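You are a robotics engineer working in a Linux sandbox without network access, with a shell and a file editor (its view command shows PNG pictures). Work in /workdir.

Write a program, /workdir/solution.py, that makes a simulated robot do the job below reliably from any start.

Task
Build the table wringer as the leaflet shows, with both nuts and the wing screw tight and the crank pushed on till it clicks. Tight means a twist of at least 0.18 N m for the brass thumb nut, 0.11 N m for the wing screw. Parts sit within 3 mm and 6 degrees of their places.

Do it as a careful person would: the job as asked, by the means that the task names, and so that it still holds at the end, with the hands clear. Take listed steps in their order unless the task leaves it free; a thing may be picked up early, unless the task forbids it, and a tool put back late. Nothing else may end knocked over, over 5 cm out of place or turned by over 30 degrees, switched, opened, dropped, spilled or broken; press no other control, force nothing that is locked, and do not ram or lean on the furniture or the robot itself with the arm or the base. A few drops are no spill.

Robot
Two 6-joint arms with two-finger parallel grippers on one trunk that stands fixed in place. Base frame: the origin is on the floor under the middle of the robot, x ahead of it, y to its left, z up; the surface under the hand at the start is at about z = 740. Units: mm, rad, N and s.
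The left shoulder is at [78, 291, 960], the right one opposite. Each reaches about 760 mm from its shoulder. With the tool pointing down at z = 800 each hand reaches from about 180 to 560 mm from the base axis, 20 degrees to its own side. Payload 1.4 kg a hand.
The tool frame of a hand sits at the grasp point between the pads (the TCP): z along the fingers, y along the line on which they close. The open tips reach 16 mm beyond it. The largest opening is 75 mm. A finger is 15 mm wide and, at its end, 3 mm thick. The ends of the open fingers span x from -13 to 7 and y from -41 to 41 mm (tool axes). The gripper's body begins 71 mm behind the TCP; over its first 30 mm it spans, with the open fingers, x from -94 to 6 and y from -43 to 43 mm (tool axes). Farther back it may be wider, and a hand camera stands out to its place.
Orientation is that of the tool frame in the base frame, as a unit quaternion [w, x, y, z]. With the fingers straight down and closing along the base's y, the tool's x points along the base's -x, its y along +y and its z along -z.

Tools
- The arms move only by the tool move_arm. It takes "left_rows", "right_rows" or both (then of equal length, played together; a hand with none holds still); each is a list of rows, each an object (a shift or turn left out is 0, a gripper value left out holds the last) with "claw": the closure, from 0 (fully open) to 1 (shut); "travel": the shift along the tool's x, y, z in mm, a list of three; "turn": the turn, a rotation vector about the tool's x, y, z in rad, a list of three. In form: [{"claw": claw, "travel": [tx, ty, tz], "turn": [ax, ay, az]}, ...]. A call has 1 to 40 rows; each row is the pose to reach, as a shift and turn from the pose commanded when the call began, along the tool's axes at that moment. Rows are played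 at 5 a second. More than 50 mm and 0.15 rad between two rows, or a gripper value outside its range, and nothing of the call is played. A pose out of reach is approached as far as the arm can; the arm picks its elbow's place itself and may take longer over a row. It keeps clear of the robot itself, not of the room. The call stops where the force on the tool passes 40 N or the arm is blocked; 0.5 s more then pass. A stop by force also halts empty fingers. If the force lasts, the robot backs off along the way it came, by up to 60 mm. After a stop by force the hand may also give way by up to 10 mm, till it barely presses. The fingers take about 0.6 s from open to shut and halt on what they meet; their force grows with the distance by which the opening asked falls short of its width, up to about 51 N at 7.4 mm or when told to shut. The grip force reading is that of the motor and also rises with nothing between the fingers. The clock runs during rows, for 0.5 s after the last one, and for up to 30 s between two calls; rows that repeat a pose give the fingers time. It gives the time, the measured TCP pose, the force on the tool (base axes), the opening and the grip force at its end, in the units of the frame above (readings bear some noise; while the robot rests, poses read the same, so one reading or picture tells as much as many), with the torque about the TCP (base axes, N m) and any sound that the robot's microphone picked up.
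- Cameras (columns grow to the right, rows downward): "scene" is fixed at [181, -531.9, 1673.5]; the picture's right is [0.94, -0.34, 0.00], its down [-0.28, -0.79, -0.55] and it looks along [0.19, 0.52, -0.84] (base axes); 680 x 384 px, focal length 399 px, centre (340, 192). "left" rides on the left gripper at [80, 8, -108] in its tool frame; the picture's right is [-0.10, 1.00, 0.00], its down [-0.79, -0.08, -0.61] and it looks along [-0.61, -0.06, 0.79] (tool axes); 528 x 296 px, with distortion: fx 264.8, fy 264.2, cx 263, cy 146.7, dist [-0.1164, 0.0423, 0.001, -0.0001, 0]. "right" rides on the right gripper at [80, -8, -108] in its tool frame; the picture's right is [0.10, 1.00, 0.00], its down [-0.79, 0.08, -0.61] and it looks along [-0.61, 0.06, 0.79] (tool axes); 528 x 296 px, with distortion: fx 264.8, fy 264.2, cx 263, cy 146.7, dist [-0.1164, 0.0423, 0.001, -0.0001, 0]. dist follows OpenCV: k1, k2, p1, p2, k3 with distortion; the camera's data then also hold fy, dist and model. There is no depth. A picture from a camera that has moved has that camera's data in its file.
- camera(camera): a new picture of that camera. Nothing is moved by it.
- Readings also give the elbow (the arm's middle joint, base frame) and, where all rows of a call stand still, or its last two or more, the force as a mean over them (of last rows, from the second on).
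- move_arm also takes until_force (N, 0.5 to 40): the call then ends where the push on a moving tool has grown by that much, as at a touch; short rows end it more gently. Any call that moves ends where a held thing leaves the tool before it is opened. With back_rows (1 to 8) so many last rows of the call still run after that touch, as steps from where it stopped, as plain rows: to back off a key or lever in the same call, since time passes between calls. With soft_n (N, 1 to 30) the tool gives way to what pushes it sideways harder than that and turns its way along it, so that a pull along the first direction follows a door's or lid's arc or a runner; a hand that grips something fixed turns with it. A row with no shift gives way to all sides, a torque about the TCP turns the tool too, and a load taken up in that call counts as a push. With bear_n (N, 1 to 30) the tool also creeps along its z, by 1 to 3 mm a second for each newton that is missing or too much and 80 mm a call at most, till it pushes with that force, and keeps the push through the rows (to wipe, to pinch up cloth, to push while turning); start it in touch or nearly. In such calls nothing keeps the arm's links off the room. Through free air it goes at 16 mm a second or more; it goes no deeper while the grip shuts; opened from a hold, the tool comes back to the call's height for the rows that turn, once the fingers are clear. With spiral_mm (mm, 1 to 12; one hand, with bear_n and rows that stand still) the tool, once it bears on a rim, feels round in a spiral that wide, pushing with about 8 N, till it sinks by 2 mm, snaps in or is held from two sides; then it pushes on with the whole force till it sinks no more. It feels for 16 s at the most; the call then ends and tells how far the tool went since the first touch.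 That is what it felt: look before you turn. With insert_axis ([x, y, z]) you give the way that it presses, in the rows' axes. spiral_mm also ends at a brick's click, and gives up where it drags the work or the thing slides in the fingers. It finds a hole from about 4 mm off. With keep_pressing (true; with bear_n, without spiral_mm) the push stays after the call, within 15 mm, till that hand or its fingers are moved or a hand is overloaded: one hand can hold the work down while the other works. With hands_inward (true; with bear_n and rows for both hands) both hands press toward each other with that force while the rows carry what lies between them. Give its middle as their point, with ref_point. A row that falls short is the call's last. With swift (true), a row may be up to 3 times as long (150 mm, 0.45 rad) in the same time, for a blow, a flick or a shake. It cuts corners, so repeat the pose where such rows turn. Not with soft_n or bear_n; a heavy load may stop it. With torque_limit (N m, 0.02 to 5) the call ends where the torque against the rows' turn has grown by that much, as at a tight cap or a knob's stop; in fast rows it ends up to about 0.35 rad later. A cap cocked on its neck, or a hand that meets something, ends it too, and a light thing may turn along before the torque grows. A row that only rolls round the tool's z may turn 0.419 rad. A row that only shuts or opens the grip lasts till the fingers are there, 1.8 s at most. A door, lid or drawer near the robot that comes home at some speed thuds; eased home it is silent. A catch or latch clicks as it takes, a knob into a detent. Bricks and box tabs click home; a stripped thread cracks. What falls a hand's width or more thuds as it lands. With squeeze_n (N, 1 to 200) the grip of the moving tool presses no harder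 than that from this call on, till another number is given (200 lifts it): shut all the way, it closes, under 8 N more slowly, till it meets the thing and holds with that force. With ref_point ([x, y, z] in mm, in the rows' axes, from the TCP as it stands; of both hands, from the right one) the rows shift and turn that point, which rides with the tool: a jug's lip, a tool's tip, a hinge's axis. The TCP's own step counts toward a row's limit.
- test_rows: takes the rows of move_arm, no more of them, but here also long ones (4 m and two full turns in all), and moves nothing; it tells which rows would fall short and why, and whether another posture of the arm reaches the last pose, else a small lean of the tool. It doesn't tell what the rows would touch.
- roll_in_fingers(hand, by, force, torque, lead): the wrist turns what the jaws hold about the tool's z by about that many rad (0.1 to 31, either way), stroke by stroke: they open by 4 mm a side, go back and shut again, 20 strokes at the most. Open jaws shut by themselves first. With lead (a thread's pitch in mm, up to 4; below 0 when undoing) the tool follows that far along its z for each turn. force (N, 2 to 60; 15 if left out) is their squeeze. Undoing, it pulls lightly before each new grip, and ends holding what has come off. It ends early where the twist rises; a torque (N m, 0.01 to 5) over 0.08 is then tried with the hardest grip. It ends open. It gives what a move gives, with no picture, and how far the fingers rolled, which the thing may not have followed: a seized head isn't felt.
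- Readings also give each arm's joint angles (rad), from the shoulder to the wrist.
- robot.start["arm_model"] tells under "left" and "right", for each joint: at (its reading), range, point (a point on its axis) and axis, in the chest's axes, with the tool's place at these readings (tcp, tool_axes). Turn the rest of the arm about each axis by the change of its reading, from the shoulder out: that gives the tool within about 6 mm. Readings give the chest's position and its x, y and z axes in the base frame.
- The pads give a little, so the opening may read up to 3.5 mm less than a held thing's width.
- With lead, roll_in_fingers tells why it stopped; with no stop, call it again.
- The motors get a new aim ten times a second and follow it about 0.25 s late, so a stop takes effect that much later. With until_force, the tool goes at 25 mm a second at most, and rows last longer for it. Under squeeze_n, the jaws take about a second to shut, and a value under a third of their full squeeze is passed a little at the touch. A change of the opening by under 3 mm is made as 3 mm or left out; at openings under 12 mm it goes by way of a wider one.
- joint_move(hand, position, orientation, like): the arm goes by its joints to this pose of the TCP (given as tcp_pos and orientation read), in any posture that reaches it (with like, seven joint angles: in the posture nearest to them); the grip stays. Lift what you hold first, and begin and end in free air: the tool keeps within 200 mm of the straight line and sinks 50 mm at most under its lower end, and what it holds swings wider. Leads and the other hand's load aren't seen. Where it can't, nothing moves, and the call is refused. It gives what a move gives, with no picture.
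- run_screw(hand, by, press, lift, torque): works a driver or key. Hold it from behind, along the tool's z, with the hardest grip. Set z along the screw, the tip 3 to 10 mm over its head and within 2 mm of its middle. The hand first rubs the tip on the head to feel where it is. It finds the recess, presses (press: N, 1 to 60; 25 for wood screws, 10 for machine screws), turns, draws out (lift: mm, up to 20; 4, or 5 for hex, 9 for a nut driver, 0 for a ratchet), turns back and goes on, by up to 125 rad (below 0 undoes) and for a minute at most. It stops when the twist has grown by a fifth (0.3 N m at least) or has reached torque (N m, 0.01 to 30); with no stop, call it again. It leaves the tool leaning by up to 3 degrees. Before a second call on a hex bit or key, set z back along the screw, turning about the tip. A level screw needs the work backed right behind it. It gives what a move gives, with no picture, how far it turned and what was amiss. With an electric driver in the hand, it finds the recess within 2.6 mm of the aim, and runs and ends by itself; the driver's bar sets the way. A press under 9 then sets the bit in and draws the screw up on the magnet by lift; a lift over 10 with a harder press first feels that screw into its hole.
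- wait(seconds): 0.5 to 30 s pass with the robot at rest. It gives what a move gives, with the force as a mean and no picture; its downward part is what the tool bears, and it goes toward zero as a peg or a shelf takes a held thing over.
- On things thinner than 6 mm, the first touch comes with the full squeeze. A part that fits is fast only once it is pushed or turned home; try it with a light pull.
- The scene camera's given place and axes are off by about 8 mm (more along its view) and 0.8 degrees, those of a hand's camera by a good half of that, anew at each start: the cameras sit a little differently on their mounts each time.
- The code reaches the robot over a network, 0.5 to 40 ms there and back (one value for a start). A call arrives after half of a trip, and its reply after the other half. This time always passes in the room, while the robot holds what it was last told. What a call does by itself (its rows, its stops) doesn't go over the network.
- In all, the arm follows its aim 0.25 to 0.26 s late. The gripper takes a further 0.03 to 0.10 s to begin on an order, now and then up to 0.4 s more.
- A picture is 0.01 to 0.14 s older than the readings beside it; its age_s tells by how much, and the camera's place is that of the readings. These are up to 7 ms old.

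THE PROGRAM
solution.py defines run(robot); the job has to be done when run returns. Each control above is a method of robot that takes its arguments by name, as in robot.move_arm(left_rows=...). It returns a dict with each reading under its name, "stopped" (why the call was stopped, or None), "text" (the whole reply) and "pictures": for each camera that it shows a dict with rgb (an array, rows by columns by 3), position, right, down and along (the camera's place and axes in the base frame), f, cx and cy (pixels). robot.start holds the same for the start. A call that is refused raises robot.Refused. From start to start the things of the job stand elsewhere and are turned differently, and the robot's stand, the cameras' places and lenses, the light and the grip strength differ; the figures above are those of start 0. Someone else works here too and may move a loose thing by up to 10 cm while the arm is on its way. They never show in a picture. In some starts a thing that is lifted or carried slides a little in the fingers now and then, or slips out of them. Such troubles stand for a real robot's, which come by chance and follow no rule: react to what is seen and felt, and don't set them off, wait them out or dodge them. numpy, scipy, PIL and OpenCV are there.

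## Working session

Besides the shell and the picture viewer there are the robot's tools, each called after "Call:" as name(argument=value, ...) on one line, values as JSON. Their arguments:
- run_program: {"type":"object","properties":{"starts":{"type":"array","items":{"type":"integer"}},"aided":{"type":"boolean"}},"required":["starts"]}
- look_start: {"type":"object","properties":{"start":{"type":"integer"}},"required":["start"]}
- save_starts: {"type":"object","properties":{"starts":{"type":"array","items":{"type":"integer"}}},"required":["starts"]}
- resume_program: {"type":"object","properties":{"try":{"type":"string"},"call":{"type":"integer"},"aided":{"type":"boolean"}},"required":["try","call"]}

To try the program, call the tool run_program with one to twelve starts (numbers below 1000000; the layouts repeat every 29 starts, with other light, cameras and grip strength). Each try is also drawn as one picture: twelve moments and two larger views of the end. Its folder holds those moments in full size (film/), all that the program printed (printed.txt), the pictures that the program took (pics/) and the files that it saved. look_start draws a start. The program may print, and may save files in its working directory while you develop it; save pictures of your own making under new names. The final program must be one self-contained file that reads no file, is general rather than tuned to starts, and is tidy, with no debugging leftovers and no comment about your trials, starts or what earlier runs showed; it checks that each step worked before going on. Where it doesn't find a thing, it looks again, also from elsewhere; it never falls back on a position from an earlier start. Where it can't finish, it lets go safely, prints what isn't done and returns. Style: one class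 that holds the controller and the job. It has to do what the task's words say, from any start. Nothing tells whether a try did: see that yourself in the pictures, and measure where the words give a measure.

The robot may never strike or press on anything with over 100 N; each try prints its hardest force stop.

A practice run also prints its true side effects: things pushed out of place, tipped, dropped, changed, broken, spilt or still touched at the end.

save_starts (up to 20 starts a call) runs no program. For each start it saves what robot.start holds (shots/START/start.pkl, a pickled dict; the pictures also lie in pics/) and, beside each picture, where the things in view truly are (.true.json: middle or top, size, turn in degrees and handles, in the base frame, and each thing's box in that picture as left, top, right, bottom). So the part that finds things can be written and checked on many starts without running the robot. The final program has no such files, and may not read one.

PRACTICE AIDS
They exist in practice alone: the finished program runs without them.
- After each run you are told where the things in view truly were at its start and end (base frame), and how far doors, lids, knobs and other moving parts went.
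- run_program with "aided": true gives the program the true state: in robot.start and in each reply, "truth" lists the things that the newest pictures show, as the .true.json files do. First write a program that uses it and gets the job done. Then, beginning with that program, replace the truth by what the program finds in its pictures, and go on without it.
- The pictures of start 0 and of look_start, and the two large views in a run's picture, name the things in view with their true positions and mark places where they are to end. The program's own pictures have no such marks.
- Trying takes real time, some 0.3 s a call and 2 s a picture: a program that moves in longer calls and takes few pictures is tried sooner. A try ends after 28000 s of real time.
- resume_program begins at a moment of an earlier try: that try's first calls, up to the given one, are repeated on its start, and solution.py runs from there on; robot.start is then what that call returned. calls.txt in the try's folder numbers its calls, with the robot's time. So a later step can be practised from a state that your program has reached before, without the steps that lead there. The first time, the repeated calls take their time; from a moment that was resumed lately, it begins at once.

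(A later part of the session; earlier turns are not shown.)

Call:
run_program(starts=[58,59,60,63])

```text
start 58: the program ran to its end; ended at 1737 s after 966 calls; force stops 8, the hardest at 48 N; side effects: none; picture: runs/025_start58/film.png
truly, at the start (base frame, mm): wringer frame middle [526.0, 91.0, 849.0], turned 67.0 degrees; drip pan middle [339.0, 459.0, 750.0], turned -113.0 degrees; bronze bearing middle [317.0, 242.0, 751.0], turned -118.0 degrees; pressure block middle [446.0, -363.0, 753.0], turned 83.0 degrees; bronze bearing middle [497.0, 273.0, 751.0], turned -80.0 degrees; pressure block middle [262.0, -145.0, 753.0], turned -23.0 degrees; wooden roller middle [493.0, 433.0, 770.0], turned -11.0 degrees; top roller middle [575.0, 427.0, 770.0], turned 169.0 degrees; leaf spring middle [354.0, 53.0, 750.0], turned -90.0 degrees; top beam middle [294.0, 88.0, 750.0], turned -93.0 degrees; steel collar middle [292.0, -355.0, 746.0], turned 101.0 degrees; feed board middle [471.0, -166.0, 746.0], turned -87.0 degrees; cloth guide middle [267.0, -210.0, 751.0], turned 142.0 degrees; steel collar middle [532.0, -188.0, 746.0], turned -20.0 degrees; feed board middle [597.0, -189.0, 746.0], turned -85.0 degrees; cloth guide middle [489.0, -281.0, 751.0], turned 111.0 degrees
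truly, at the end (base frame, mm): wringer frame middle [332.0, 109.0, 849.0], turned 50.0 degrees; drip pan middle [337.0, 115.0, 764.0], turned -130.0 degrees; wooden roller middle [341.0, 121.0, 820.0], turned 140.0 degrees; top beam middle [335.0, 112.0, 926.0], turned -130.0 degrees; feed board middle [471.0, -166.0, 746.0], turned -87.0 degrees; cloth guide middle [267.0, -210.0, 751.0], turned 142.0 degrees; feed board middle [597.0, -189.0, 746.0], turned -85.0 degrees; cloth guide middle [489.0, -281.0, 751.0], turned 111.0 degrees; brass thumb nut middle [412.0, 179.0, 952.0], turned -79.0 degrees; brass thumb nut middle [258.0, 47.0, 952.0], turned -100.0 degrees; wing screw middle [368.0, -197.0, 748.0], turned -122.0 degrees; crank middle [322.0, -284.0, 752.0], turned 2.0 degrees; screw stand middle [405.0, -275.0, 759.0], turned -90.0 degrees
Setback: the pan does not go in.
Setback: the screw does not go in.
Setback: the screw does not go in.
Setback: the screw is not where it was.
Setback: the screw does not go in.
Setback: the screw is not where it was.
e 2318, in persist
    return action(*arguments)
  File "solution.py", line 2421, in install
    try: super().install(sp)
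         ~~~~~~~~~~~~~~~^^^^
  File "solution.py", line 2296, in install
    leg = self.bring(thing, self.seating(spot))
  File "solution.py", line 2135, in bring
    self.pick(thing, leg)
    ~~~~~~~~~^^^^^^^^^^^^
  File "solution.py", line 1807, in pick
    self.find_again(thing, hand)
    ~~~~~~~~~~~~~~~^^^^^^^^^^^^^
  File "solution.py", line 1855, in find_again
    raise Setback(f"the {thing.kind} is not where it was")
<run_path>.Setback: the screw is not where it was

start 59: the program ran to its end; ended at 1052 s after 599 calls; force stops 0; side effects: none; picture: runs/025_start59/film.png
truly, at the start (base frame, mm): wringer frame middle [414.0, -19.0, 849.0], turned -81.0 degrees; drip pan middle [278.0, 380.0, 750.0], turned 66.0 degrees; bronze bearing middle [229.0, 237.0, 751.0], turned 37.0 degrees; pressure block middle [356.0, -503.0, 753.0], turned -40.0 degrees; bronze bearing middle [282.0, 115.0, 751.0], turned -121.0 degrees; pressure block middle [248.0, -227.0, 753.0], turned -9.0 degrees; wooden roller middle [447.0, 258.0, 770.0], turned 21.0 degrees; top roller middle [520.0, 297.0, 770.0], turned -159.0 degrees; leaf spring middle [303.0, -53.0, 750.0], turned -91.0 degrees; top beam middle [227.0, -42.0, 750.0], turned -82.0 degrees; steel collar middle [478.0, -195.0, 746.0], turned -112.0 degrees; feed board middle [409.0, -251.0, 746.0], turned -95.0 degrees; cloth guide middle [267.0, -399.0, 751.0], turned 169.0 degrees; steel collar middle [349.0, -556.0, 746.0], turned 2.0 degrees; feed board middle [671.0, -291.0, 746.0], turned -176.0 degrees; cloth guide middle [507.0, -501.0, 751.0], turned 98.0 degrees
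truly, at the end (base frame, mm): wringer frame middle [356.0, -12.0, 849.0], turned -126.0 degrees; drip pan middle [351.0, -15.0, 764.0], turned -126.0 degrees; pressure block middle [294.0, -97.0, 897.0], turned 54.0 degrees; bronze bearing middle [294.0, -98.0, 809.0], turned 54.0 degrees; pressure block middle [412.0, 64.0, 877.0], turned 54.0 degrees; wooden roller middle [345.0, -26.0, 820.0], turned 144.0 degrees; top roller middle [352.0, -19.0, 864.0], turned 144.0 degrees; top beam middle [275.0, 541.0, 750.0], turned 1.0 degrees; steel collar middle [478.0, -195.0, 746.0], turned -112.0 degrees; feed board middle [409.0, -251.0, 746.0], turned -95.0 degrees; cloth guide middle [267.0, -399.0, 751.0], turned 169.0 degrees; steel collar middle [349.0, -556.0, 746.0], turned 2.0 degrees; feed board middle [671.0, -291.0, 746.0], turned -176.0 degrees; cloth guide middle [507.0, -501.0, 751.0], turned 98.0 degrees; brass thumb nut middle [252.0, -307.0, 748.0], turned 39.0 degrees; brass thumb nut middle [623.0, -433.0, 748.0], turned -85.0 degrees
Setback: the block does not go in.
Setback: the block is not where it was.
Setback: the spring is not where it was.
Setback: the spring does not go in.
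Setback: the spring does not go in.
Setback: the spring slipped from the fingers.
Setback: the grip on the spring missed.
rsist(s.install,sp)
                                             ~~~~~~~~~^^^^^^^^^^^^^^
  File "solution.py", line 2318, in persist
    return action(*arguments)
  File "solution.py", line 2421, in install
    try: super().install(sp)
         ~~~~~~~~~~~~~~~^^^^
  File "solution.py", line 2296, in install
    leg = self.bring(thing, self.seating(spot))
  File "solution.py", line 2135, in bring
    self.pick(thing, leg)
    ~~~~~~~~~^^^^^^^^^^^^
  File "solution.py", line 1815, in pick
    raise Setback(f"the grip on the {thing.kind} missed")
<run_path>.Setback: the grip on the spring missed

start 60: the program ran to its end; ended at 1466 s after 790 calls; force stops 3, the hardest at 46 N; side effects: none; picture: runs/025_start60/film.png
truly, at the start (base frame, mm): wringer frame middle [517.0, 167.0, 849.0], turned 163.0 degrees; drip pan middle [381.0, 448.0, 750.0], turned -104.0 degrees; bronze bearing middle [274.0, 318.0, 751.0], turned 2.0 degrees; pressure block middle [266.0, -87.0, 753.0], turned -128.0 degrees; bronze bearing middle [354.0, 312.0, 751.0], turned -161.0 degrees; pressure block middle [348.0, -381.0, 753.0], turned -91.0 degrees; wooden roller middle [562.0, 425.0, 770.0], turned 6.0 degrees; top roller middle [643.0, 443.0, 770.0], turned -174.0 degrees; leaf spring middle [353.0, 53.0, 750.0], turned -89.0 degrees; top beam middle [255.0, 127.0, 750.0], turned -87.0 degrees; steel collar middle [451.0, -386.0, 746.0], turned -74.0 degrees; feed board middle [619.0, -300.0, 746.0], turned 177.0 degrees; cloth guide middle [598.0, -235.0, 751.0], turned 24.0 degrees; steel collar middle [418.0, -39.0,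 746.0], turned 70.0 degrees; feed board middle [570.0, -115.0, 746.0], turned -25.0 degrees; cloth guide middle [591.0, 31.0, 751.0], turned -145.0 degrees
truly, at the end (base frame, mm): wringer frame middle [375.0, 82.0, 849.0], turned -149.0 degrees; drip pan middle [374.0, 80.0, 764.0], turned -149.0 degrees; wooden roller middle [359.0, 74.0, 820.0], turned -59.0 degrees; top roller middle [371.0, 79.0, 864.0], turned -59.0 degrees; top beam middle [369.0, 80.0, 926.0], turned 31.0 degrees; feed board middle [619.0, -300.0, 746.0], turned 177.0 degrees; cloth guide middle [598.0, -235.0, 751.0], turned 24.0 degrees; feed board middle [570.0, -115.0, 746.0], turned -25.0 degrees; cloth guide middle [591.0, 31.0, 751.0], turned -145.0 degrees; brass thumb nut middle [276.0, 43.0, 952.0], turned 53.0 degrees; brass thumb nut middle [465.0, 117.0, 952.0], turned -23.0 degrees; wing screw middle [329.0, -203.0, 748.0], turned -126.0 degrees; crank middle [314.0, -301.0, 752.0], turned 4.0 degrees; screw stand middle [405.0, -275.0, 759.0], turned -90.0 degrees
Setback: the block does not go in.
Setback: the screw is not where it was.
Setback: the screw is not where it was.
Setback: the screw is not where it was.
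Setback: the screw is not where it was.
Setback: the screw is not where it was.
e 2318, in persist
    return action(*arguments)
  File "solution.py", line 2421, in install
    try: super().install(sp)
         ~~~~~~~~~~~~~~~^^^^
  File "solution.py", line 2296, in install
    leg = self.bring(thing, self.seating(spot))
  File "solution.py", line 2135, in bring
    self.pick(thing, leg)
    ~~~~~~~~~^^^^^^^^^^^^
  File "solution.py", line 1807, in pick
    self.find_again(thing, hand)
    ~~~~~~~~~~~~~~~^^^^^^^^^^^^^
  File "solution.py", line 1855, in find_again
    raise Setback(f"the {thing.kind} is not where it was")
<run_path>.Setback: the screw is not where it was

start 63: the program ran to its end; ended at 1531 s after 853 calls; force stops 0; side effects: none; picture: runs/025_start63/film.png
truly, at the start (base frame, mm): wringer frame middle [497.0, 169.0, 849.0], turned 91.0 degrees; drip pan middle [352.0, 475.0, 750.0], turned -95.0 degrees; bronze bearing middle [372.0, 233.0, 751.0], turned 77.0 degrees; pressure block middle [547.0, 5.0, 753.0], turned 55.0 degrees; bronze bearing middle [297.0, 334.0, 751.0], turned -20.0 degrees; pressure block middle [278.0, -39.0, 753.0], turned -156.0 degrees; wooden roller middle [498.0, 497.0, 770.0], turned -8.0 degrees; top roller middle [581.0, 495.0, 770.0], turned 172.0 degrees; leaf spring middle [385.0, 80.0, 750.0], turned -81.0 degrees; top beam middle [268.0, 145.0, 750.0], turned -94.0 degrees; steel collar middle [593.0, -45.0, 746.0], turned -10.0 degrees; feed board middle [316.0, -127.0, 746.0], turned -159.0 degrees; cloth guide middle [699.0, -113.0, 751.0], turned 72.0 degrees; steel collar middle [265.0, -316.0, 746.0], turned 122.0 degrees; feed board middle [501.0, -134.0, 746.0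], turned 70.0 degrees; cloth guide middle [640.0, -244.0, 751.0], turned 138.0 degrees
truly, at the end (base frame, mm): wringer frame middle [353.0, 166.0, 849.0], turned 56.0 degrees; drip pan middle [355.0, 170.0, 764.0], turned -125.0 degrees; pressure block middle [300.0, 89.0, 876.0], turned 56.0 degrees; pressure block middle [413.0, 254.0, 876.0], turned -124.0 degrees; wooden roller middle [361.0, 178.0, 820.0], turned 146.0 degrees; top roller middle [356.0, 171.0, 864.0], turned 146.0 degrees; leaf spring middle [356.0, 171.0, 895.0], turned -124.0 degrees; top beam middle [355.0, 170.0, 926.0], turned 56.0 degrees; steel collar middle [285.0, 97.0, 938.0], turned 168.0 degrees; feed board middle [316.0, -127.0, 746.0], turned -159.0 degrees; cloth guide middle [699.0, -113.0, 751.0], turned 72.0 degrees; steel collar middle [425.0, 244.0, 938.0], turned -53.0 degrees; feed board middle [501.0, -134.0, 746.0], turned 70.0 degrees; cloth guide middle [640.0, -244.0, 751.0], turned 138.0 degrees; brass thumb nut middle [286.0, 97.0, 952.0], turned 169.0 degrees; brass thumb nut middle [426.0, 243.0, 952.0], turned -61.0 degrees
Setback: the beam is not where it was.
Setback: the pan does not go in.
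Setback: the screw is not where it was.
Setback: the screw is not where it was.
Setback: the screw is not where it was.
Setback: the screw is not where it was.
Setback: the screw is not where it was.
e 2318, in persist
    return action(*arguments)
  File "solution.py", line 2421, in install
    try: super().install(sp)
         ~~~~~~~~~~~~~~~^^^^
  File "solution.py", line 2296, in install
    leg = self.bring(thing, self.seating(spot))
  File "solution.py", line 2135, in bring
    self.pick(thing, leg)
    ~~~~~~~~~^^^^^^^^^^^^
  File "solution.py", line 1807, in pick
    self.find_again(thing, hand)
    ~~~~~~~~~~~~~~~^^^^^^^^^^^^^
  File "solution.py", line 1855, in find_again
    raise Setback(f"the {thing.kind} is not where it was")
<run_path>.Setback: the screw is not where it was
```

```bash
cd /workdir/runs; grep -v -e "meas .* frame" -e "appr calls" -e "end of stroke" -e "meas .* beam" 025_start58/log.txt | sed -n '/INSTALL pan/,/INSTALL nut/p' | cut -c1-150 | head -120
```

```text
157 308s INSTALL pan [ 0.  0. 12.]
157 308s PLAN pan left cost 2.3 tilt 20 lean 0 at [ 0.  48.6 13. ] [324.3 470.7 740. ] -> [328.7 127.9 760. ] cpu 0.3
159 311s   meas 159 pan share 0.96 n 540 sur 1  [-0.5  1.9  0.2] [ 0.1 -0.   0.1]
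164 318s   load 164 pan share 0.94 n 382 w 2.5 [1.  0.1 1.2] [ 0.5 -0.3 -0.1]
164 318s   route cpu 1.1 rows 24
166 325s   load 166 pan share 0.34 n 356 w 2.4 [1.  0.1 1.2] [ 0.5 -0.3 -0.1]
172 331s   load 172 pan share 0.66 n 364 w 2.2 [-0.4 -0.1  3. ] [  0.7 -13.9   0.2]
177 338s   lower to 95.0 gap -0.4 miss [-4.   1.4 -0.4] F [-0.2, 1.6, 2.9] 2.2
179 341s   > move_arm | stops so far: 1, the hardest at 46 N stopped in row 5 (left hand): the force on the tool passed its limit at 46 N (the reading
179 341s   lower to 65.0 gap 17.4 miss [-6.   2.9 17.4] F [-1.7, 1.8, 17.1] 2.4
179 341s   WIGGLE
181 349s   > move_arm | stops so far: 2, the hardest at 48 N stopped in row 5 (left hand): the force on the tool passed its limit at 48 N (the reading
181 349s   lower to 65.0 gap 16.6 miss [-5.8  2.8 16.6] F [-1.9, 2.6, 18.3] 2.4
183 351s   load 183 pan share 0.84 n 362 w 2.2 [ 1.  -0.  -0.5] [-0.1 -1.4 -0.2]
188 357s   lower to 95.0 gap -1.2 miss [-2.1  2.  -1.2] F [-1.6, 0.0, 3.0] 2.2
190 359s   > move_arm | stops so far: 3, the hardest at 48 N stopped in row 5 (left hand): the force on the tool passed its limit at 44 N (the reading
190 359s   lower to 65.0 gap 17.1 miss [-5.3  1.7 17.1] F [-1.5, 0.8, 17.6] 2.4
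190 359s   WIGGLE
192 368s   > move_arm | stops so far: 4, the hardest at 48 N stopped in row 5 (left hand): the force on the tool passed its limit at 46 N (the reading
192 368s   lower to 65.0 gap 16.5 miss [-5.2  1.5 16.5] F [-1.4, 2.2, 16.3] 2.4
194 369s   load 194 pan share 0.79 n 364 w 2.4 [ 0.7 -0.  -0.6] [ 0.1 -3.1 -0.1]
198 374s   lower to 95.0 gap -1.0 miss [-1.7  3.  -1. ] F [-0.8, -0.2, 1.2] 2.2
200 377s   > move_arm | stops so far: 5, the hardest at 48 N stopped in row 5 (left hand): the force on the tool passed its limit at 42 N (the reading
200 377s   lower to 65.0 gap 16.9 miss [-5.6  2.4 16.9] F [-1.1, 2.8, 18.4] 2.4
200 377s   WIGGLE
202 385s   > move_arm | stops so far: 6, the hardest at 48 N stopped in row 5 (left hand): the force on the tool passed its limit at 46 N (the reading
202 385s   lower to 65.0 gap 16.4 miss [-5.7  2.5 16.4] F [-1.7, 2.4, 16.4] 2.4
204 387s   load 204 pan share 0.82 n 365 w 2.2 [ 0.4 -0.  -1. ] [ 0.3 -4.6 -0. ]
209 393s   lower to 95.0 gap -1.4 miss [-1.8  2.7 -1.4] F [-0.6, -0.1, 1.0] 2.2
211 395s   > move_arm | stops so far: 7, the hardest at 48 N stopped in row 5 (left hand): the force on the tool passed its limit at 43 N (the reading
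211 395s   lower to 65.0 gap 16.8 miss [-6.4  3.4 16.8] F [-1.8, 2.0, 17.1] 2.2
211 395s   WIGGLE
213 404s   > move_arm | stops so far: 8, the hardest at 48 N stopped in row 5 (left hand): the force on the tool passed its limit at 48 N (the reading
213 404s   lower to 65.0 gap 16.7 miss [-6.1  3.3 16.7] F [-2.3, 1.5, 17.7] 2.4
215 408s SETBACK the pan does not go in
215 408s RECOVER
217 413s   load 217 pan share 0.97 n 362 w 2.4 [ 0.7 -0.2 -1.1] [ 0.4 -5.8 -0.1]
222 419s   meas 222 pan share 0.36 n 489 sur 8 BAD [-0.2  8.  -0.1] [ 0.   0.1 -4.1]
222 419s INSTALL pan [ 0.  0. 12.]
222 419s PLAN pan left cost 2.3 tilt 20 lean 0 at [ 0.  48.6 13. ] [324.3 470.7 740. ] -> [328.1 127.  760. ] cpu 0.4
225 423s   meas 225 pan share 0.79 n 532 sur 7  [-9.2  3.5  0.3] [ 0.   0.1 -0. ]
230 429s   load 230 pan share 0.85 n 411 w 2.5 [-1.5  0.4  1.8] [ 0.2 -0.6 -0.5]
230 429s   route cpu 1.5 rows 23
232 436s   load 232 pan share 0.82 n 411 w 2.5 [-1.7  0.4  1.8] [ 0.1 -0.5 -0.3]
238 442s   load 238 pan share 0.82 n 405 w 2.5 [-1.   0.5  1.6] [ 0.1 -0.6 -0.4]
243 448s   lower to 95.0 gap 0.8 miss [-0.9  0.9  0.8] F [-1.3, -1.6, 1.9] 2.5
245 451s   lower to 65.0 gap 0.6 miss [-0.7  0.2  0.6] F [-0.9, -0.6, 2.6] 2.5
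247 454s   lower to 8.0 gap 0.2 miss [-0.1  0.2  0.2] F [-2.1, -0.1, 3.3] 2.5
250 457s   GAUGE 250 pan h 2.7 [(np.float64(0.96), 384)] [0.9 0.  2.7] [ 0.1 -0.4  0.3]
250 457s CK pan cpu 99
250 457s INSTALL bearing [100.   0.  56.]
250 457s PLAN bearing left cost 4.8 tilt 30 lean 0 at [ 0.  0. 15.] [280.3 330.8 740. ] -> [391.1 205.8 866. ] cpu 0.1
253 462s   meas 253 bearing share 0.86 n 136 sur 1  [ 0.3 -1.1 -0.4] [ 0.  -0.   0.3]
259 469s   load 259 bearing share 0.80 n 91 w 24.6 [-1. -0.  1.] [0.2 0.2 0.2]
261 474s   load 261 bearing share 0.77 n 93 w 24.6 [-0.4 -0.   0.8] [ 0.2 -1.4  0.2]
267 479s   load 267 bearing share 0.87 n 94 w 24.6 [-0.5 -0.   1. ] [ 0.  -1.7  0. ]
270 483s   lower to 108.0 gap 1.3 miss [-0.2 -0.4  1.3] F [-0.1, 0.4, 2.8] 24.6
272 486s   lower to 70.0 gap 1.9 miss [ 0.5 -0.4  1.9] F [-0.2, -0.8, 2.9] 24.6
275 489s   GAUGE 275 bearing h 0.0 [(np.float64(0.86), 25)] [-1.2 -0.1  0. ] [  0.6  -0.2 179.8]
275 489s CK bearing cpu 100
275 489s INSTALL bearing [-100.    0.   56.]
275 489s PLAN bearing left cost 4.3 tilt 0 lean 0 at [ 0.  0. 15.] [400.6 390.4 740. ] -> [267.   48.5 836. ] cpu 0.1
275 489s   route cpu 1.1 rows 29
278 498s   meas 278 bearing share 0.86 n 120 sur 0  [-0.1  0.5 -0.5] [-0.   0.1  0.3]
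285 506s   load 285 bearing share 0.80 n 99 w 24.5 [ 0.2 -0.1  1.7] [-0.  -0.3  0. ]
287 512s   load 287 bearing share 0.79 n 99 w 24.5 [-0.  -0.1  1. ] [-0.  -0.3  0.1]
293 518s   load 293 bearing share 0.76 n 99 w 24.5 [-0.1 -0.1  1. ] [-0.1 -0.4 -0. ]
296 522s   lower to 108.0 gap 1.2 miss [ 1.1 -0.   1.2] F [-0.7, 0.9, 0.4] 24.5
298 525s   lower to 40.0 gap 1.7 miss [ 0.7 -0.2  1.7] F [-0.4, 0.5, 1.9] 24.5
301 528s   GAUGE 301 bearing h -4.1 [(np.float64(0.77), 40)] [ 0.4 -1.2 -4.1] [ -0.1   0.7 178.6]
301 528s CK bearing cpu 102
301 528s INSTALL wooden roller [ 0.  0. 78.]
301 528s PLAN wooden roller left cost 2.5 tilt 10 lean 0 at [19.1  0.  -4.9] [481.1 458.6 770. ] -> [329.1 126.6 818. ] cpu 1.7
301 528s   route cpu 1.4 rows None
301 528s   route cpu 1.3 rows None
304 541s   meas 304 wooden roller share 0.93 n 52 sur 1  [-0.5 -1.8 -1.1] [-0.1 -0.1  0. ]
311 550s   load 311 wooden roller share 0.92 n 46 w 43.5 [-1.3 -0.1  2. ] [-0.  -1.3 -0.4]
314 559s   load 314 wooden roller share 0.91 n 46 w 43.5 [-0.1 -0.   0.5] [ 0.   0.1 -0.1]
320 565s   load 320 wooden roller share 0.96 n 46 w 43.5 [-0.1 -0.1  0.7] [ 0.   0.1 -0.1]
324 570s   lower to 92.0 gap -0.0 miss [-0.2  1.4 -0. ] F [0.1, -0.9, 0.3] 43.5
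326 574s   lower to 10.0 gap -1.0 miss [ 1.3 -0.9 -1. ] F [-0.5, 0.1, 0.6] 43.5
327 575s   lower to -1.5 gap 1.0 miss [ 1.3 -2.1  1. ] F [-14.5, 9.3, 16.8] 43.5
330 578s   GAUGE 330 wooden roller h 1.0 [(np.float64(0.98), 66)] [-0.7 -0.2  1. ] [-31.   -0.3   0. ]
330 578s CK woodenroller cpu 108
330 578s INSTALL top roller [  0.   0. 122.]
330 578s PLAN top roller left cost 2.7 tilt 30 lean 0 at [ 2.5  0.  -4.3] [562.  445.3 770. ] -> [329.1 126.4 862. ] cpu 0.9
334 590s   meas 334 top roller share 0.97 n 33 sur 1  [-1.4  1.2 -1.1] [0.1 0.1 0.1]
341 599s   load 341 top roller share 0.73 n 57 w 43.5 [-1.4  0.1 -0.6] [-0.2 -0.1 -0.3]
343 604s   load 343 top roller share 0.70 n 56 w 43.5 [-1.3  0.  -0.7] [-0.1 -0.1 -0.2]
349 609s   load 349 top roller share 0.82 n 59 w 43.5 [-3.4  0.   0.6] [-0.2  0.1 -0.3]
354 615s   lower to 48.0 gap -0.3 miss [-0.2 -0.6 -0.3] F [0.0, 1.0, -0.8] 43.5
356 618s   lower to -1.5 gap 1.4 miss [1.1 0.2 1.4] F [-1.1, -1.0, 4.6] 43.5
359 621s   GAUGE 359 top roller h 0.7 [(np.float64(1.0), 21)] [-1.4 -0.7  0.7] [-24.   -0.1   0.1]
359 621s CK toproller cpu 110
359 621s INSTALL block [100.   0. 122.]
359 621s PLAN block right cost 2.5 tilt 10 lean 0 at [ 0.  0. 21.] [ 453.7 -345.5  740. ] -> [430.   0. 740.] cpu 0.2
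359 621s PLAN block left cost 3.1 tilt 10 lean 0 at [ 0.  0. 21.] [430.   0. 740.] -> [391.3 204.9 880. ] cpu 0.2
362 629s   meas 362 block share 0.83 n 121 sur 1  [-0.3 -0.5 -0.9] [ 0.1 -0.  -0.6]
368 636s   load 368 block share 0.82 n 102 w 24.4 [-0.8  0.1  1.6] [ 0.3 -1.7  0.1]
370 640s   load 370 block share 0.79 n 101 w 24.4 [-0.9  0.1  1.6] [ 0.2 -1.6  0.1]
375 646s   meas 375 block share 0.92 n 124 sur 0  [ 1.1  0.3 -0.6] [ 0.1 -0.  -0.3]
375 646s PLAN block left cost 2.6 tilt 10 lean 0 at [ 0.  0. 21.] [429.2   0.3 740. ] -> [391.3 204.9 880. ] cpu 0.1
379 658s   meas 379 block share 0.82 n 112 sur 2  [-0.3  2.5 -0.9] [ 0.  -0.1  0.4]
386 667s   load 386 block share 0.75 n 92 w 24.4 [-2.8 -0.   0.5] [-0.  -2.5 -0.1]
388 672s   load 388 block share 0.79 n 92 w 24.4 [-2.7 -0.1  0.4] [-0.1 -2.7 -0.1]
393 677s   load 393 block share 0.88 n 92 w 24.4 [-2.7 -0.1  0.4] [-0.1 -2.3 -0.2]
395 679s   lower to 42.0 gap 2.4 miss [ 1.2 -0.5  2.4] F [-0.2, -0.4, 2.3] 24.4
397 682s   lower to 18.0 gap 2.8 miss [0.6 0.2 2.8] F [-0.3, 0.1, 3.2] 24.4
400 685s   GAUGE 400 block h -1.8 [(np.float64(0.86), 59)] [-0.1  0.2 -1.8] [  -1.2   -0.3 -179.5]
400 685s CK block cpu 113
400 685s INSTALL block [-100.    0.  122.]
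400 685s PLAN block left cost 2.6 tilt 10 lean 0 at [ 0.  0. 21.] [ 264.6 -133.5  740. ] -> [267.6  47.9 880. ] cpu 0.1
403 691s   meas 403 block share 0.86 n 116 sur 1  [-1.1  0.6 -1. ] [-0.  -0.  -0.1]
410 699s   load 410 block share 0.77 n 96 w 24.2 [-0.9 -0.   1.3] [-0.1 -1.4  0.1]
412 703s   load 412 block share 0.81 n 97 w 24.2 [-0.8 -0.1  1.4] [-0.1 -1.7 -0.1]
417 708s   load 417 block share 0.85 n 98 w 24.2 [-0.9 -0.1  1.4] [-0.2 -1.3 -0.1]
422 714s   lower to 42.0 gap 0.2 miss [0.1 0.9 0.2] F [2.0, -2.5, 1.1] 24.2
424 716s   lower to 18.0 gap 1.7 miss [0.4 0.3 1.7] F [-0.8, 0.4, 2.3] 24.2
427 719s   GAUGE 427 block h -2.5 [(np.float64(0.91), 61)] [-0.1 -0.5 -2.5] [  -0.4    0.9 -178.5]
427 719s CK block cpu 114
```

```bash
cd /workdir; ls; wc -l src/*.py; cat mk.sh; ls dev; cat src/a_head.py src/b_geometry.py src/c_arm.py
```

```text
__pycache__
dev
k0.py
lay.py
mk.sh
pics
runs
shots
solution.py
src
start0
tmp
tools_up.py
    28 src/a_head.py
    94 src/b_geometry.py
   125 src/c_arm.py
   123 src/d_shapes.py
   106 src/e_parts.py
   327 src/f_picture.py
   130 src/fz_grips.py
   122 src/g_filter.py
   150 src/h_find.py
   214 src/i_motion.py
   180 src/j_plan.py
   183 src/k_survey.py
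   138 src/l_hands.py
   205 src/m_walk.py
   197 src/n_job.py
  2322 total
#!/bin/bash
# mk.sh script.py [checkpoint]
cd /workdir; cat src/[a-y]*.py > solution.py; echo >> solution.py; cat dev/hooks.py >> solution.py
if [ -n "$2" ]; then echo "CK='$(ls /workdir/runs/$2*)'" >> solution.py; else echo "CK=None" >> solution.py; fi
cat $1 >> solution.py; python3 -m py_compile solution.py && grep -n "^CK=" solution.py
__pycache__
allideal.sh
an3.py
cal0.py
cal1.py
clr.py
col.py
crops.py
det.py
far.py
feas.py
fixck.py
fm.py
fmap.py
fmap2.py
fmap3.py
fshow.py
gm.py
hooks.py
ideal.py
kin.py
lays.py
lf.py
mosaic.py
off.py
pm.py
pm2.py
rect.py
resurvey.py
s1.py
s2.py
s3.py
s4.py
s5.py
s6.py
s7.py
s8.py
sheet.py
t21.py
t22.py
t23.py
t24.py
t30.py
top.py
vis.py
why.py
why2.py
wire.py
"""Builds the table wringer with two soft arms and their hand cameras.

Every part has a solid model. Models are fitted to the edges in the pictures, and one Kalman
filter keeps both the places of the things and the errors of the arms. Grips and paths are
chosen by checking reach and clearance against the same models. Units are mm, rad, N and s.
"""
from functools import lru_cache
from itertools import product
from types import SimpleNamespace as Record

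import cv2
import numpy as np
from scipy.ndimage import map_coordinates
from scipy.sparse.csgraph import dijkstra
from scipy.spatial.transform import Rotation

DEG = np.pi / 180
TABLE = 740.0
HANDS = ("left", "right")
SIDE = {"left": 1, "right": -1}
OTHER = {"left": "right", "right": "left"}
OPEN = 75.0


class Setback(Exception):
    """A step went wrong, and may be tried again."""


# ---------------------------------------------------------------------------------------------
# Poses are 4 x 4 matrices; all of these functions also take stacks of them.

def shift(x, y=None, z=None):
    p = np.asarray(x, float) if y is None else np.stack(np.broadcast_arrays(x, y, z), -1)
    T = np.tile(np.eye(4), p.shape[:-1] + (1, 1))
    T[..., :3, 3] = p
    return T


def spin(axis, angle):
    i, j = {"x": (1, 2), "y": (2, 0), "z": (0, 1)}[axis]
    T = np.tile(np.eye(4), np.shape(angle) + (1, 1))
    T[..., i, i] = T[..., j, j] = np.cos(angle)
    T[..., j, i] = np.sin(angle)
    T[..., i, j] = -np.sin(angle)
    return T


def twist(v):
    """The pose with the shift v[:3] and the rotation vector v[3:]."""
    v = np.array(v, float)
    T = shift(v[..., :3])
    turn = Rotation.from_rotvec(v[..., 3:].reshape(-1, 3))
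    T[..., :3, :3] = turn.as_matrix().reshape(v.shape[:-1] + (3, 3))
    return T


def untwist(T):
    turn = Rotation.from_matrix(T[..., :3, :3].reshape(-1, 3, 3)).as_rotvec()
    return np.concatenate([T[..., :3, 3], turn.reshape(T.shape[:-2] + (3,))], -1)


def inv(T):
    back = np.swapaxes(T[..., :3, :3], -1, -2)
    out = shift(-(back @ T[..., :3, 3:])[..., 0])
    out[..., :3, :3] = back
    return out


def apply(T, points):
    points = np.asarray(points, float)
    if points.ndim == 1:
        return T[..., :3, :3] @ points + T[..., :3, 3]
    return points @ np.swapaxes(T[..., :3, :3], -1, -2) + T[..., None, :3, 3]


def norm(v):
    return np.linalg.norm(v, axis=-1)


def unit(v):
    return np.asarray(v, float) / np.maximum(norm(v), 1e-9)[..., None]


def wrap(angle, period=2 * np.pi):
    return (angle + period / 2) % period - period / 2


def yaw_of(T):
    return np.arctan2(T[..., 1, 0] - T[..., 0, 1], T[..., 0, 0] + T[..., 1, 1])


def flat(x, y, yaw, z=TABLE):
    return shift(x, y, z) @ spin("z", yaw)


def about(point, turn):
    """The motion that turns by `turn` about a point."""
    return shift(point) @ turn @ shift(-np.asarray(point, float))


def between(A, B, steps):
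    """Poses on the straight way from A to B, without A."""
    return A @ twist(np.outer(np.arange(1, steps + 1) / steps, untwist(inv(A) @ B)))


def apply_planes(planes, points):
    """How far points lie outside a convex outline in x and y, given by its planes."""
    return (points[..., :2] @ planes[:, :2].T + planes[:, 2]).max(-1)


def outside(points, zone):
    """How far points lie outside a rectangle (x from, x to, half its width in y)."""
    x, y = points[..., 0], points[..., 1]
    dx, dy = np.maximum(zone[0] - x, x - zone[1]), abs(y) - zone[2]
    return np.where((dx > 0) & (dy > 0), np.hypot(dx, dy), np.maximum(dx, dy))


def grid(*axes):
    """All combinations of the given values, one array for each axis."""
    return [a.ravel() for a in np.meshgrid(*axes, indexing="ij")]


# ---------------------------------------------------------------------------------------------
# The arm. Its six angles are: turret, shoulder, elbow, wrist pitch, wrist yaw and roll.

DOWN = np.diag([-1.0, 1.0, -1.0, 1.0])
WRIST_TO_TCP = np.array([-44.0, 0.0, -166.3])
UPPER_ARM, FOREARM, FOREARM_BEND = 264.0, np.hypot(245, 60), np.arctan2(60, 245)
LINK_MASSES = ((1.3, (0, 0, 140)), (1.0, (130, 0, 50)), (0.45, (10, 0, -55)),
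               (0.4, (0, 0, -20)), (0.7, (-10, 0, -90)))

# The errors of an arm that the filter estimates, and how large they may be at first.
OFFSET, LOCAL, FLEX, STAND, TOOL = (slice(0, 6), slice(6, 12), slice(12, 16), slice(16, 21),
                                    slice(21, 26))
ARM_SPREAD = np.r_[np.array([1.2, 1.2, 1.2, 2.2, 2.2, 2.2]) * DEG, [0.1 * DEG] * 6,
                   np.array([0.1, 0.1, 0.3, 0.5]) * DEG, [7, 7, 5, 0.7 * DEG, 0.7 * DEG],
                   [1, 1, 1, 0.2 * DEG, 0.2 * DEG]]
ARM_USUAL = np.r_[np.zeros(12), np.array([0.05, 0.05, 0.3, 1.0]) * DEG, np.zeros(10)]


def shoulder(hand):
    return np.array([60.0, 300.0 * SIDE[hand], 960.0])


def links(hand, q):
    """The poses of the five links beyond the turret."""
    q = np.moveaxis(q, -1, 0)
    upper = shift(shoulder(hand)) @ spin("z", q[0]) @ shift(20, 0, 0) @ spin("y", q[1])
    fore = upper @ shift(0, 0, UPPER_ARM) @ spin("y", q[2] - np.pi / 2)
    pitch = fore @ shift(245, 0, 60) @ spin("y", q[3] - np.pi / 2)
    yaw = pitch @ shift(0, 0, -74) @ spin("x", q[4])
    return [upper, fore, pitch, yaw, yaw @ spin("z", q[5])]


def forward(hand, q):
    return links(hand, q)[-1] @ shift(WRIST_TO_TCP) @ DOWN


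def inverse(hand, T):
    """The angles for a tool pose, and how far they stay from their limits (below 0: too far)."""
    M = (T @ DOWN)[..., :3, :3]
    wrist = T[..., :3, 3] - M @ WRIST_TO_TCP - shoulder(hand)
    turret = np.arctan2(wrist[..., 1], wrist[..., 0])
    N = spin("z", -turret)[..., :3, :3] @ M
    yaw = -np.arcsin(np.clip(N[..., 1, 2], -1, 1))
    lean = np.arctan2(N[..., 0, 2], N[..., 2, 2])
    roll = np.arctan2(N[..., 1, 0], N[..., 1, 1])
    out = norm(wrist[..., :2]) - 20 + 74 * np.sin(lean)
    up = wrist[..., 2] + 74 * np.cos(lean)
    span = np.hypot(out, up)
    bend = np.arccos(np.clip((span ** 2 - UPPER_ARM ** 2 - FOREARM ** 2)
                             / (2 * UPPER_ARM * FOREARM), -1, 1))
    lift = np.arctan2(out, up) - np.arctan2(FOREARM * np.sin(bend),
                                            UPPER_ARM + FOREARM * np.cos(bend))
    elbow = bend + FOREARM_BEND
    pitch = lean + np.pi - lift - elbow
    margin = np.min([1.536 - abs(pitch), 1.536 - abs(yaw), 2.059 - abs(roll), lift + 1.2,
                     2.059 - lift, 2.9 - elbow, 1.7 - abs(turret),
                     (UPPER_ARM + FOREARM - span) / 150], 0)
    return np.stack([turret, lift, elbow, pitch, yaw, roll], -1), margin


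def joint_span(a, b):
    """Roughly how far the hand goes between two postures."""
    return norm((a - b) * (330, 330, 300, 200, 170, 120))


def true_tool(hand, q, errors):
    """Where the tool truly is when the joints read q."""
    frames = links(hand, q)
    torques = []
    for joint, axis in enumerate((1, 1, 1, 0)):
        lever = sum(mass * (apply(T, centre) - frames[joint][..., :3, 3])
                    for T, (mass, centre) in zip(frames[joint:], LINK_MASSES[joint:]))
        torques.append((np.cross(lever, [0, 0, -9.81e-3]) * frames[joint][..., :3, axis]).sum(-1))
    bent = q + errors[..., OFFSET] + errors[..., LOCAL]
    bent[..., 1:5] += errors[..., FLEX] * np.stack(torques, -1)
    none = np.zeros(errors.shape[:-1] + (1,))
    stand = about(shoulder(hand), twist(np.concatenate([errors[..., STAND], none], -1)))
    return stand @ forward(hand, bent) @ twist(np.concatenate([errors[..., TOOL], none], -1))


def pointing(hand, x, y, z, yaw, tilt):
    """A tool pose; y and the yaw (degrees) count toward the hand's own side."""
    return flat(x, y * SIDE[hand], yaw * SIDE[hand] * DEG, z) @ spin("y", -tilt * DEG) @ DOWN


PARKED = {hand: pointing(hand, 220, 520, 1020, 40, 10) for hand in HANDS}

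# Cuts through a finger: place along the tool's z, reach along its -x, thickness.
FINGER = np.array([(16, -4.5, 2.8), (1, -17, 5.3), (-12, -29, 7.5), (-30, -48, 14.5),
                   (-50, -90, 23), (-65, -94, 29)])
FINGER_BACK = 6.5
CAMERA_MOUNT = {"left": (79.8, 7.9, -108.2, -0.4969, -0.5472, 1.602),
                "right": (79.8, -7.8, -107.0, -0.5339, -0.4835, 1.4159)}


def finger_cuts(width, side):
    """The four corners of each cut through one finger."""
    return np.array([[(x, side * (width / 2 + y), z) for x in (reach, FINGER_BACK) for y in (0, t)]
                     for z, reach, t in FINGER])


@lru_cache(None)
def hand_balls(hand, width):
    """The hand as balls (x, y, z, radius) in the tool's axes."""
    balls = []
    for z in (14.6, 10, 5, 0, -5, -11, -17, -24, -31, -39, -48, -56):
        reach, thick = (np.interp(-z, -FINGER[:, 0], FINGER[:, k]) for k in (1, 2))
        r = min(thick / 2, 9)
        for x in np.linspace(reach + r, FINGER_BACK - r, int((FINGER_BACK - reach) / (r + 2)) + 1):
            for y in {r, thick - r}:
                balls += [(x, side * (width / 2 + y), z, r) for side in (1, -1)]
    balls += [(x, y, z, 9) for x in np.linspace(-85, -2, 7) for y in np.linspace(-40, 40, 7)
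              for z in (-66, -78)]
    balls += [(-44, 0, z, 33) for z in (-105, -130, -155, -180)]
    eye = 8 * SIDE[hand]
    balls += [(x, eye * x / 80, -117, 9) for x in (0, 15, 30, 45, 60, 72)]
    balls.append((87, eye, -117, 21))
    return np.array(balls)


# Balls round the forearm and the wrist: link, centre and radius.
ARM_BALLS = [(1, (x, 0, 60), 38) for x in (40, 90, 140, 195, 245)] + [
    (2, (0, 0, -35), 36), (2, (0, 0, -74), 36), (2, (35, 0, -74), 33), (2, (62, 0, -74), 33)]
```

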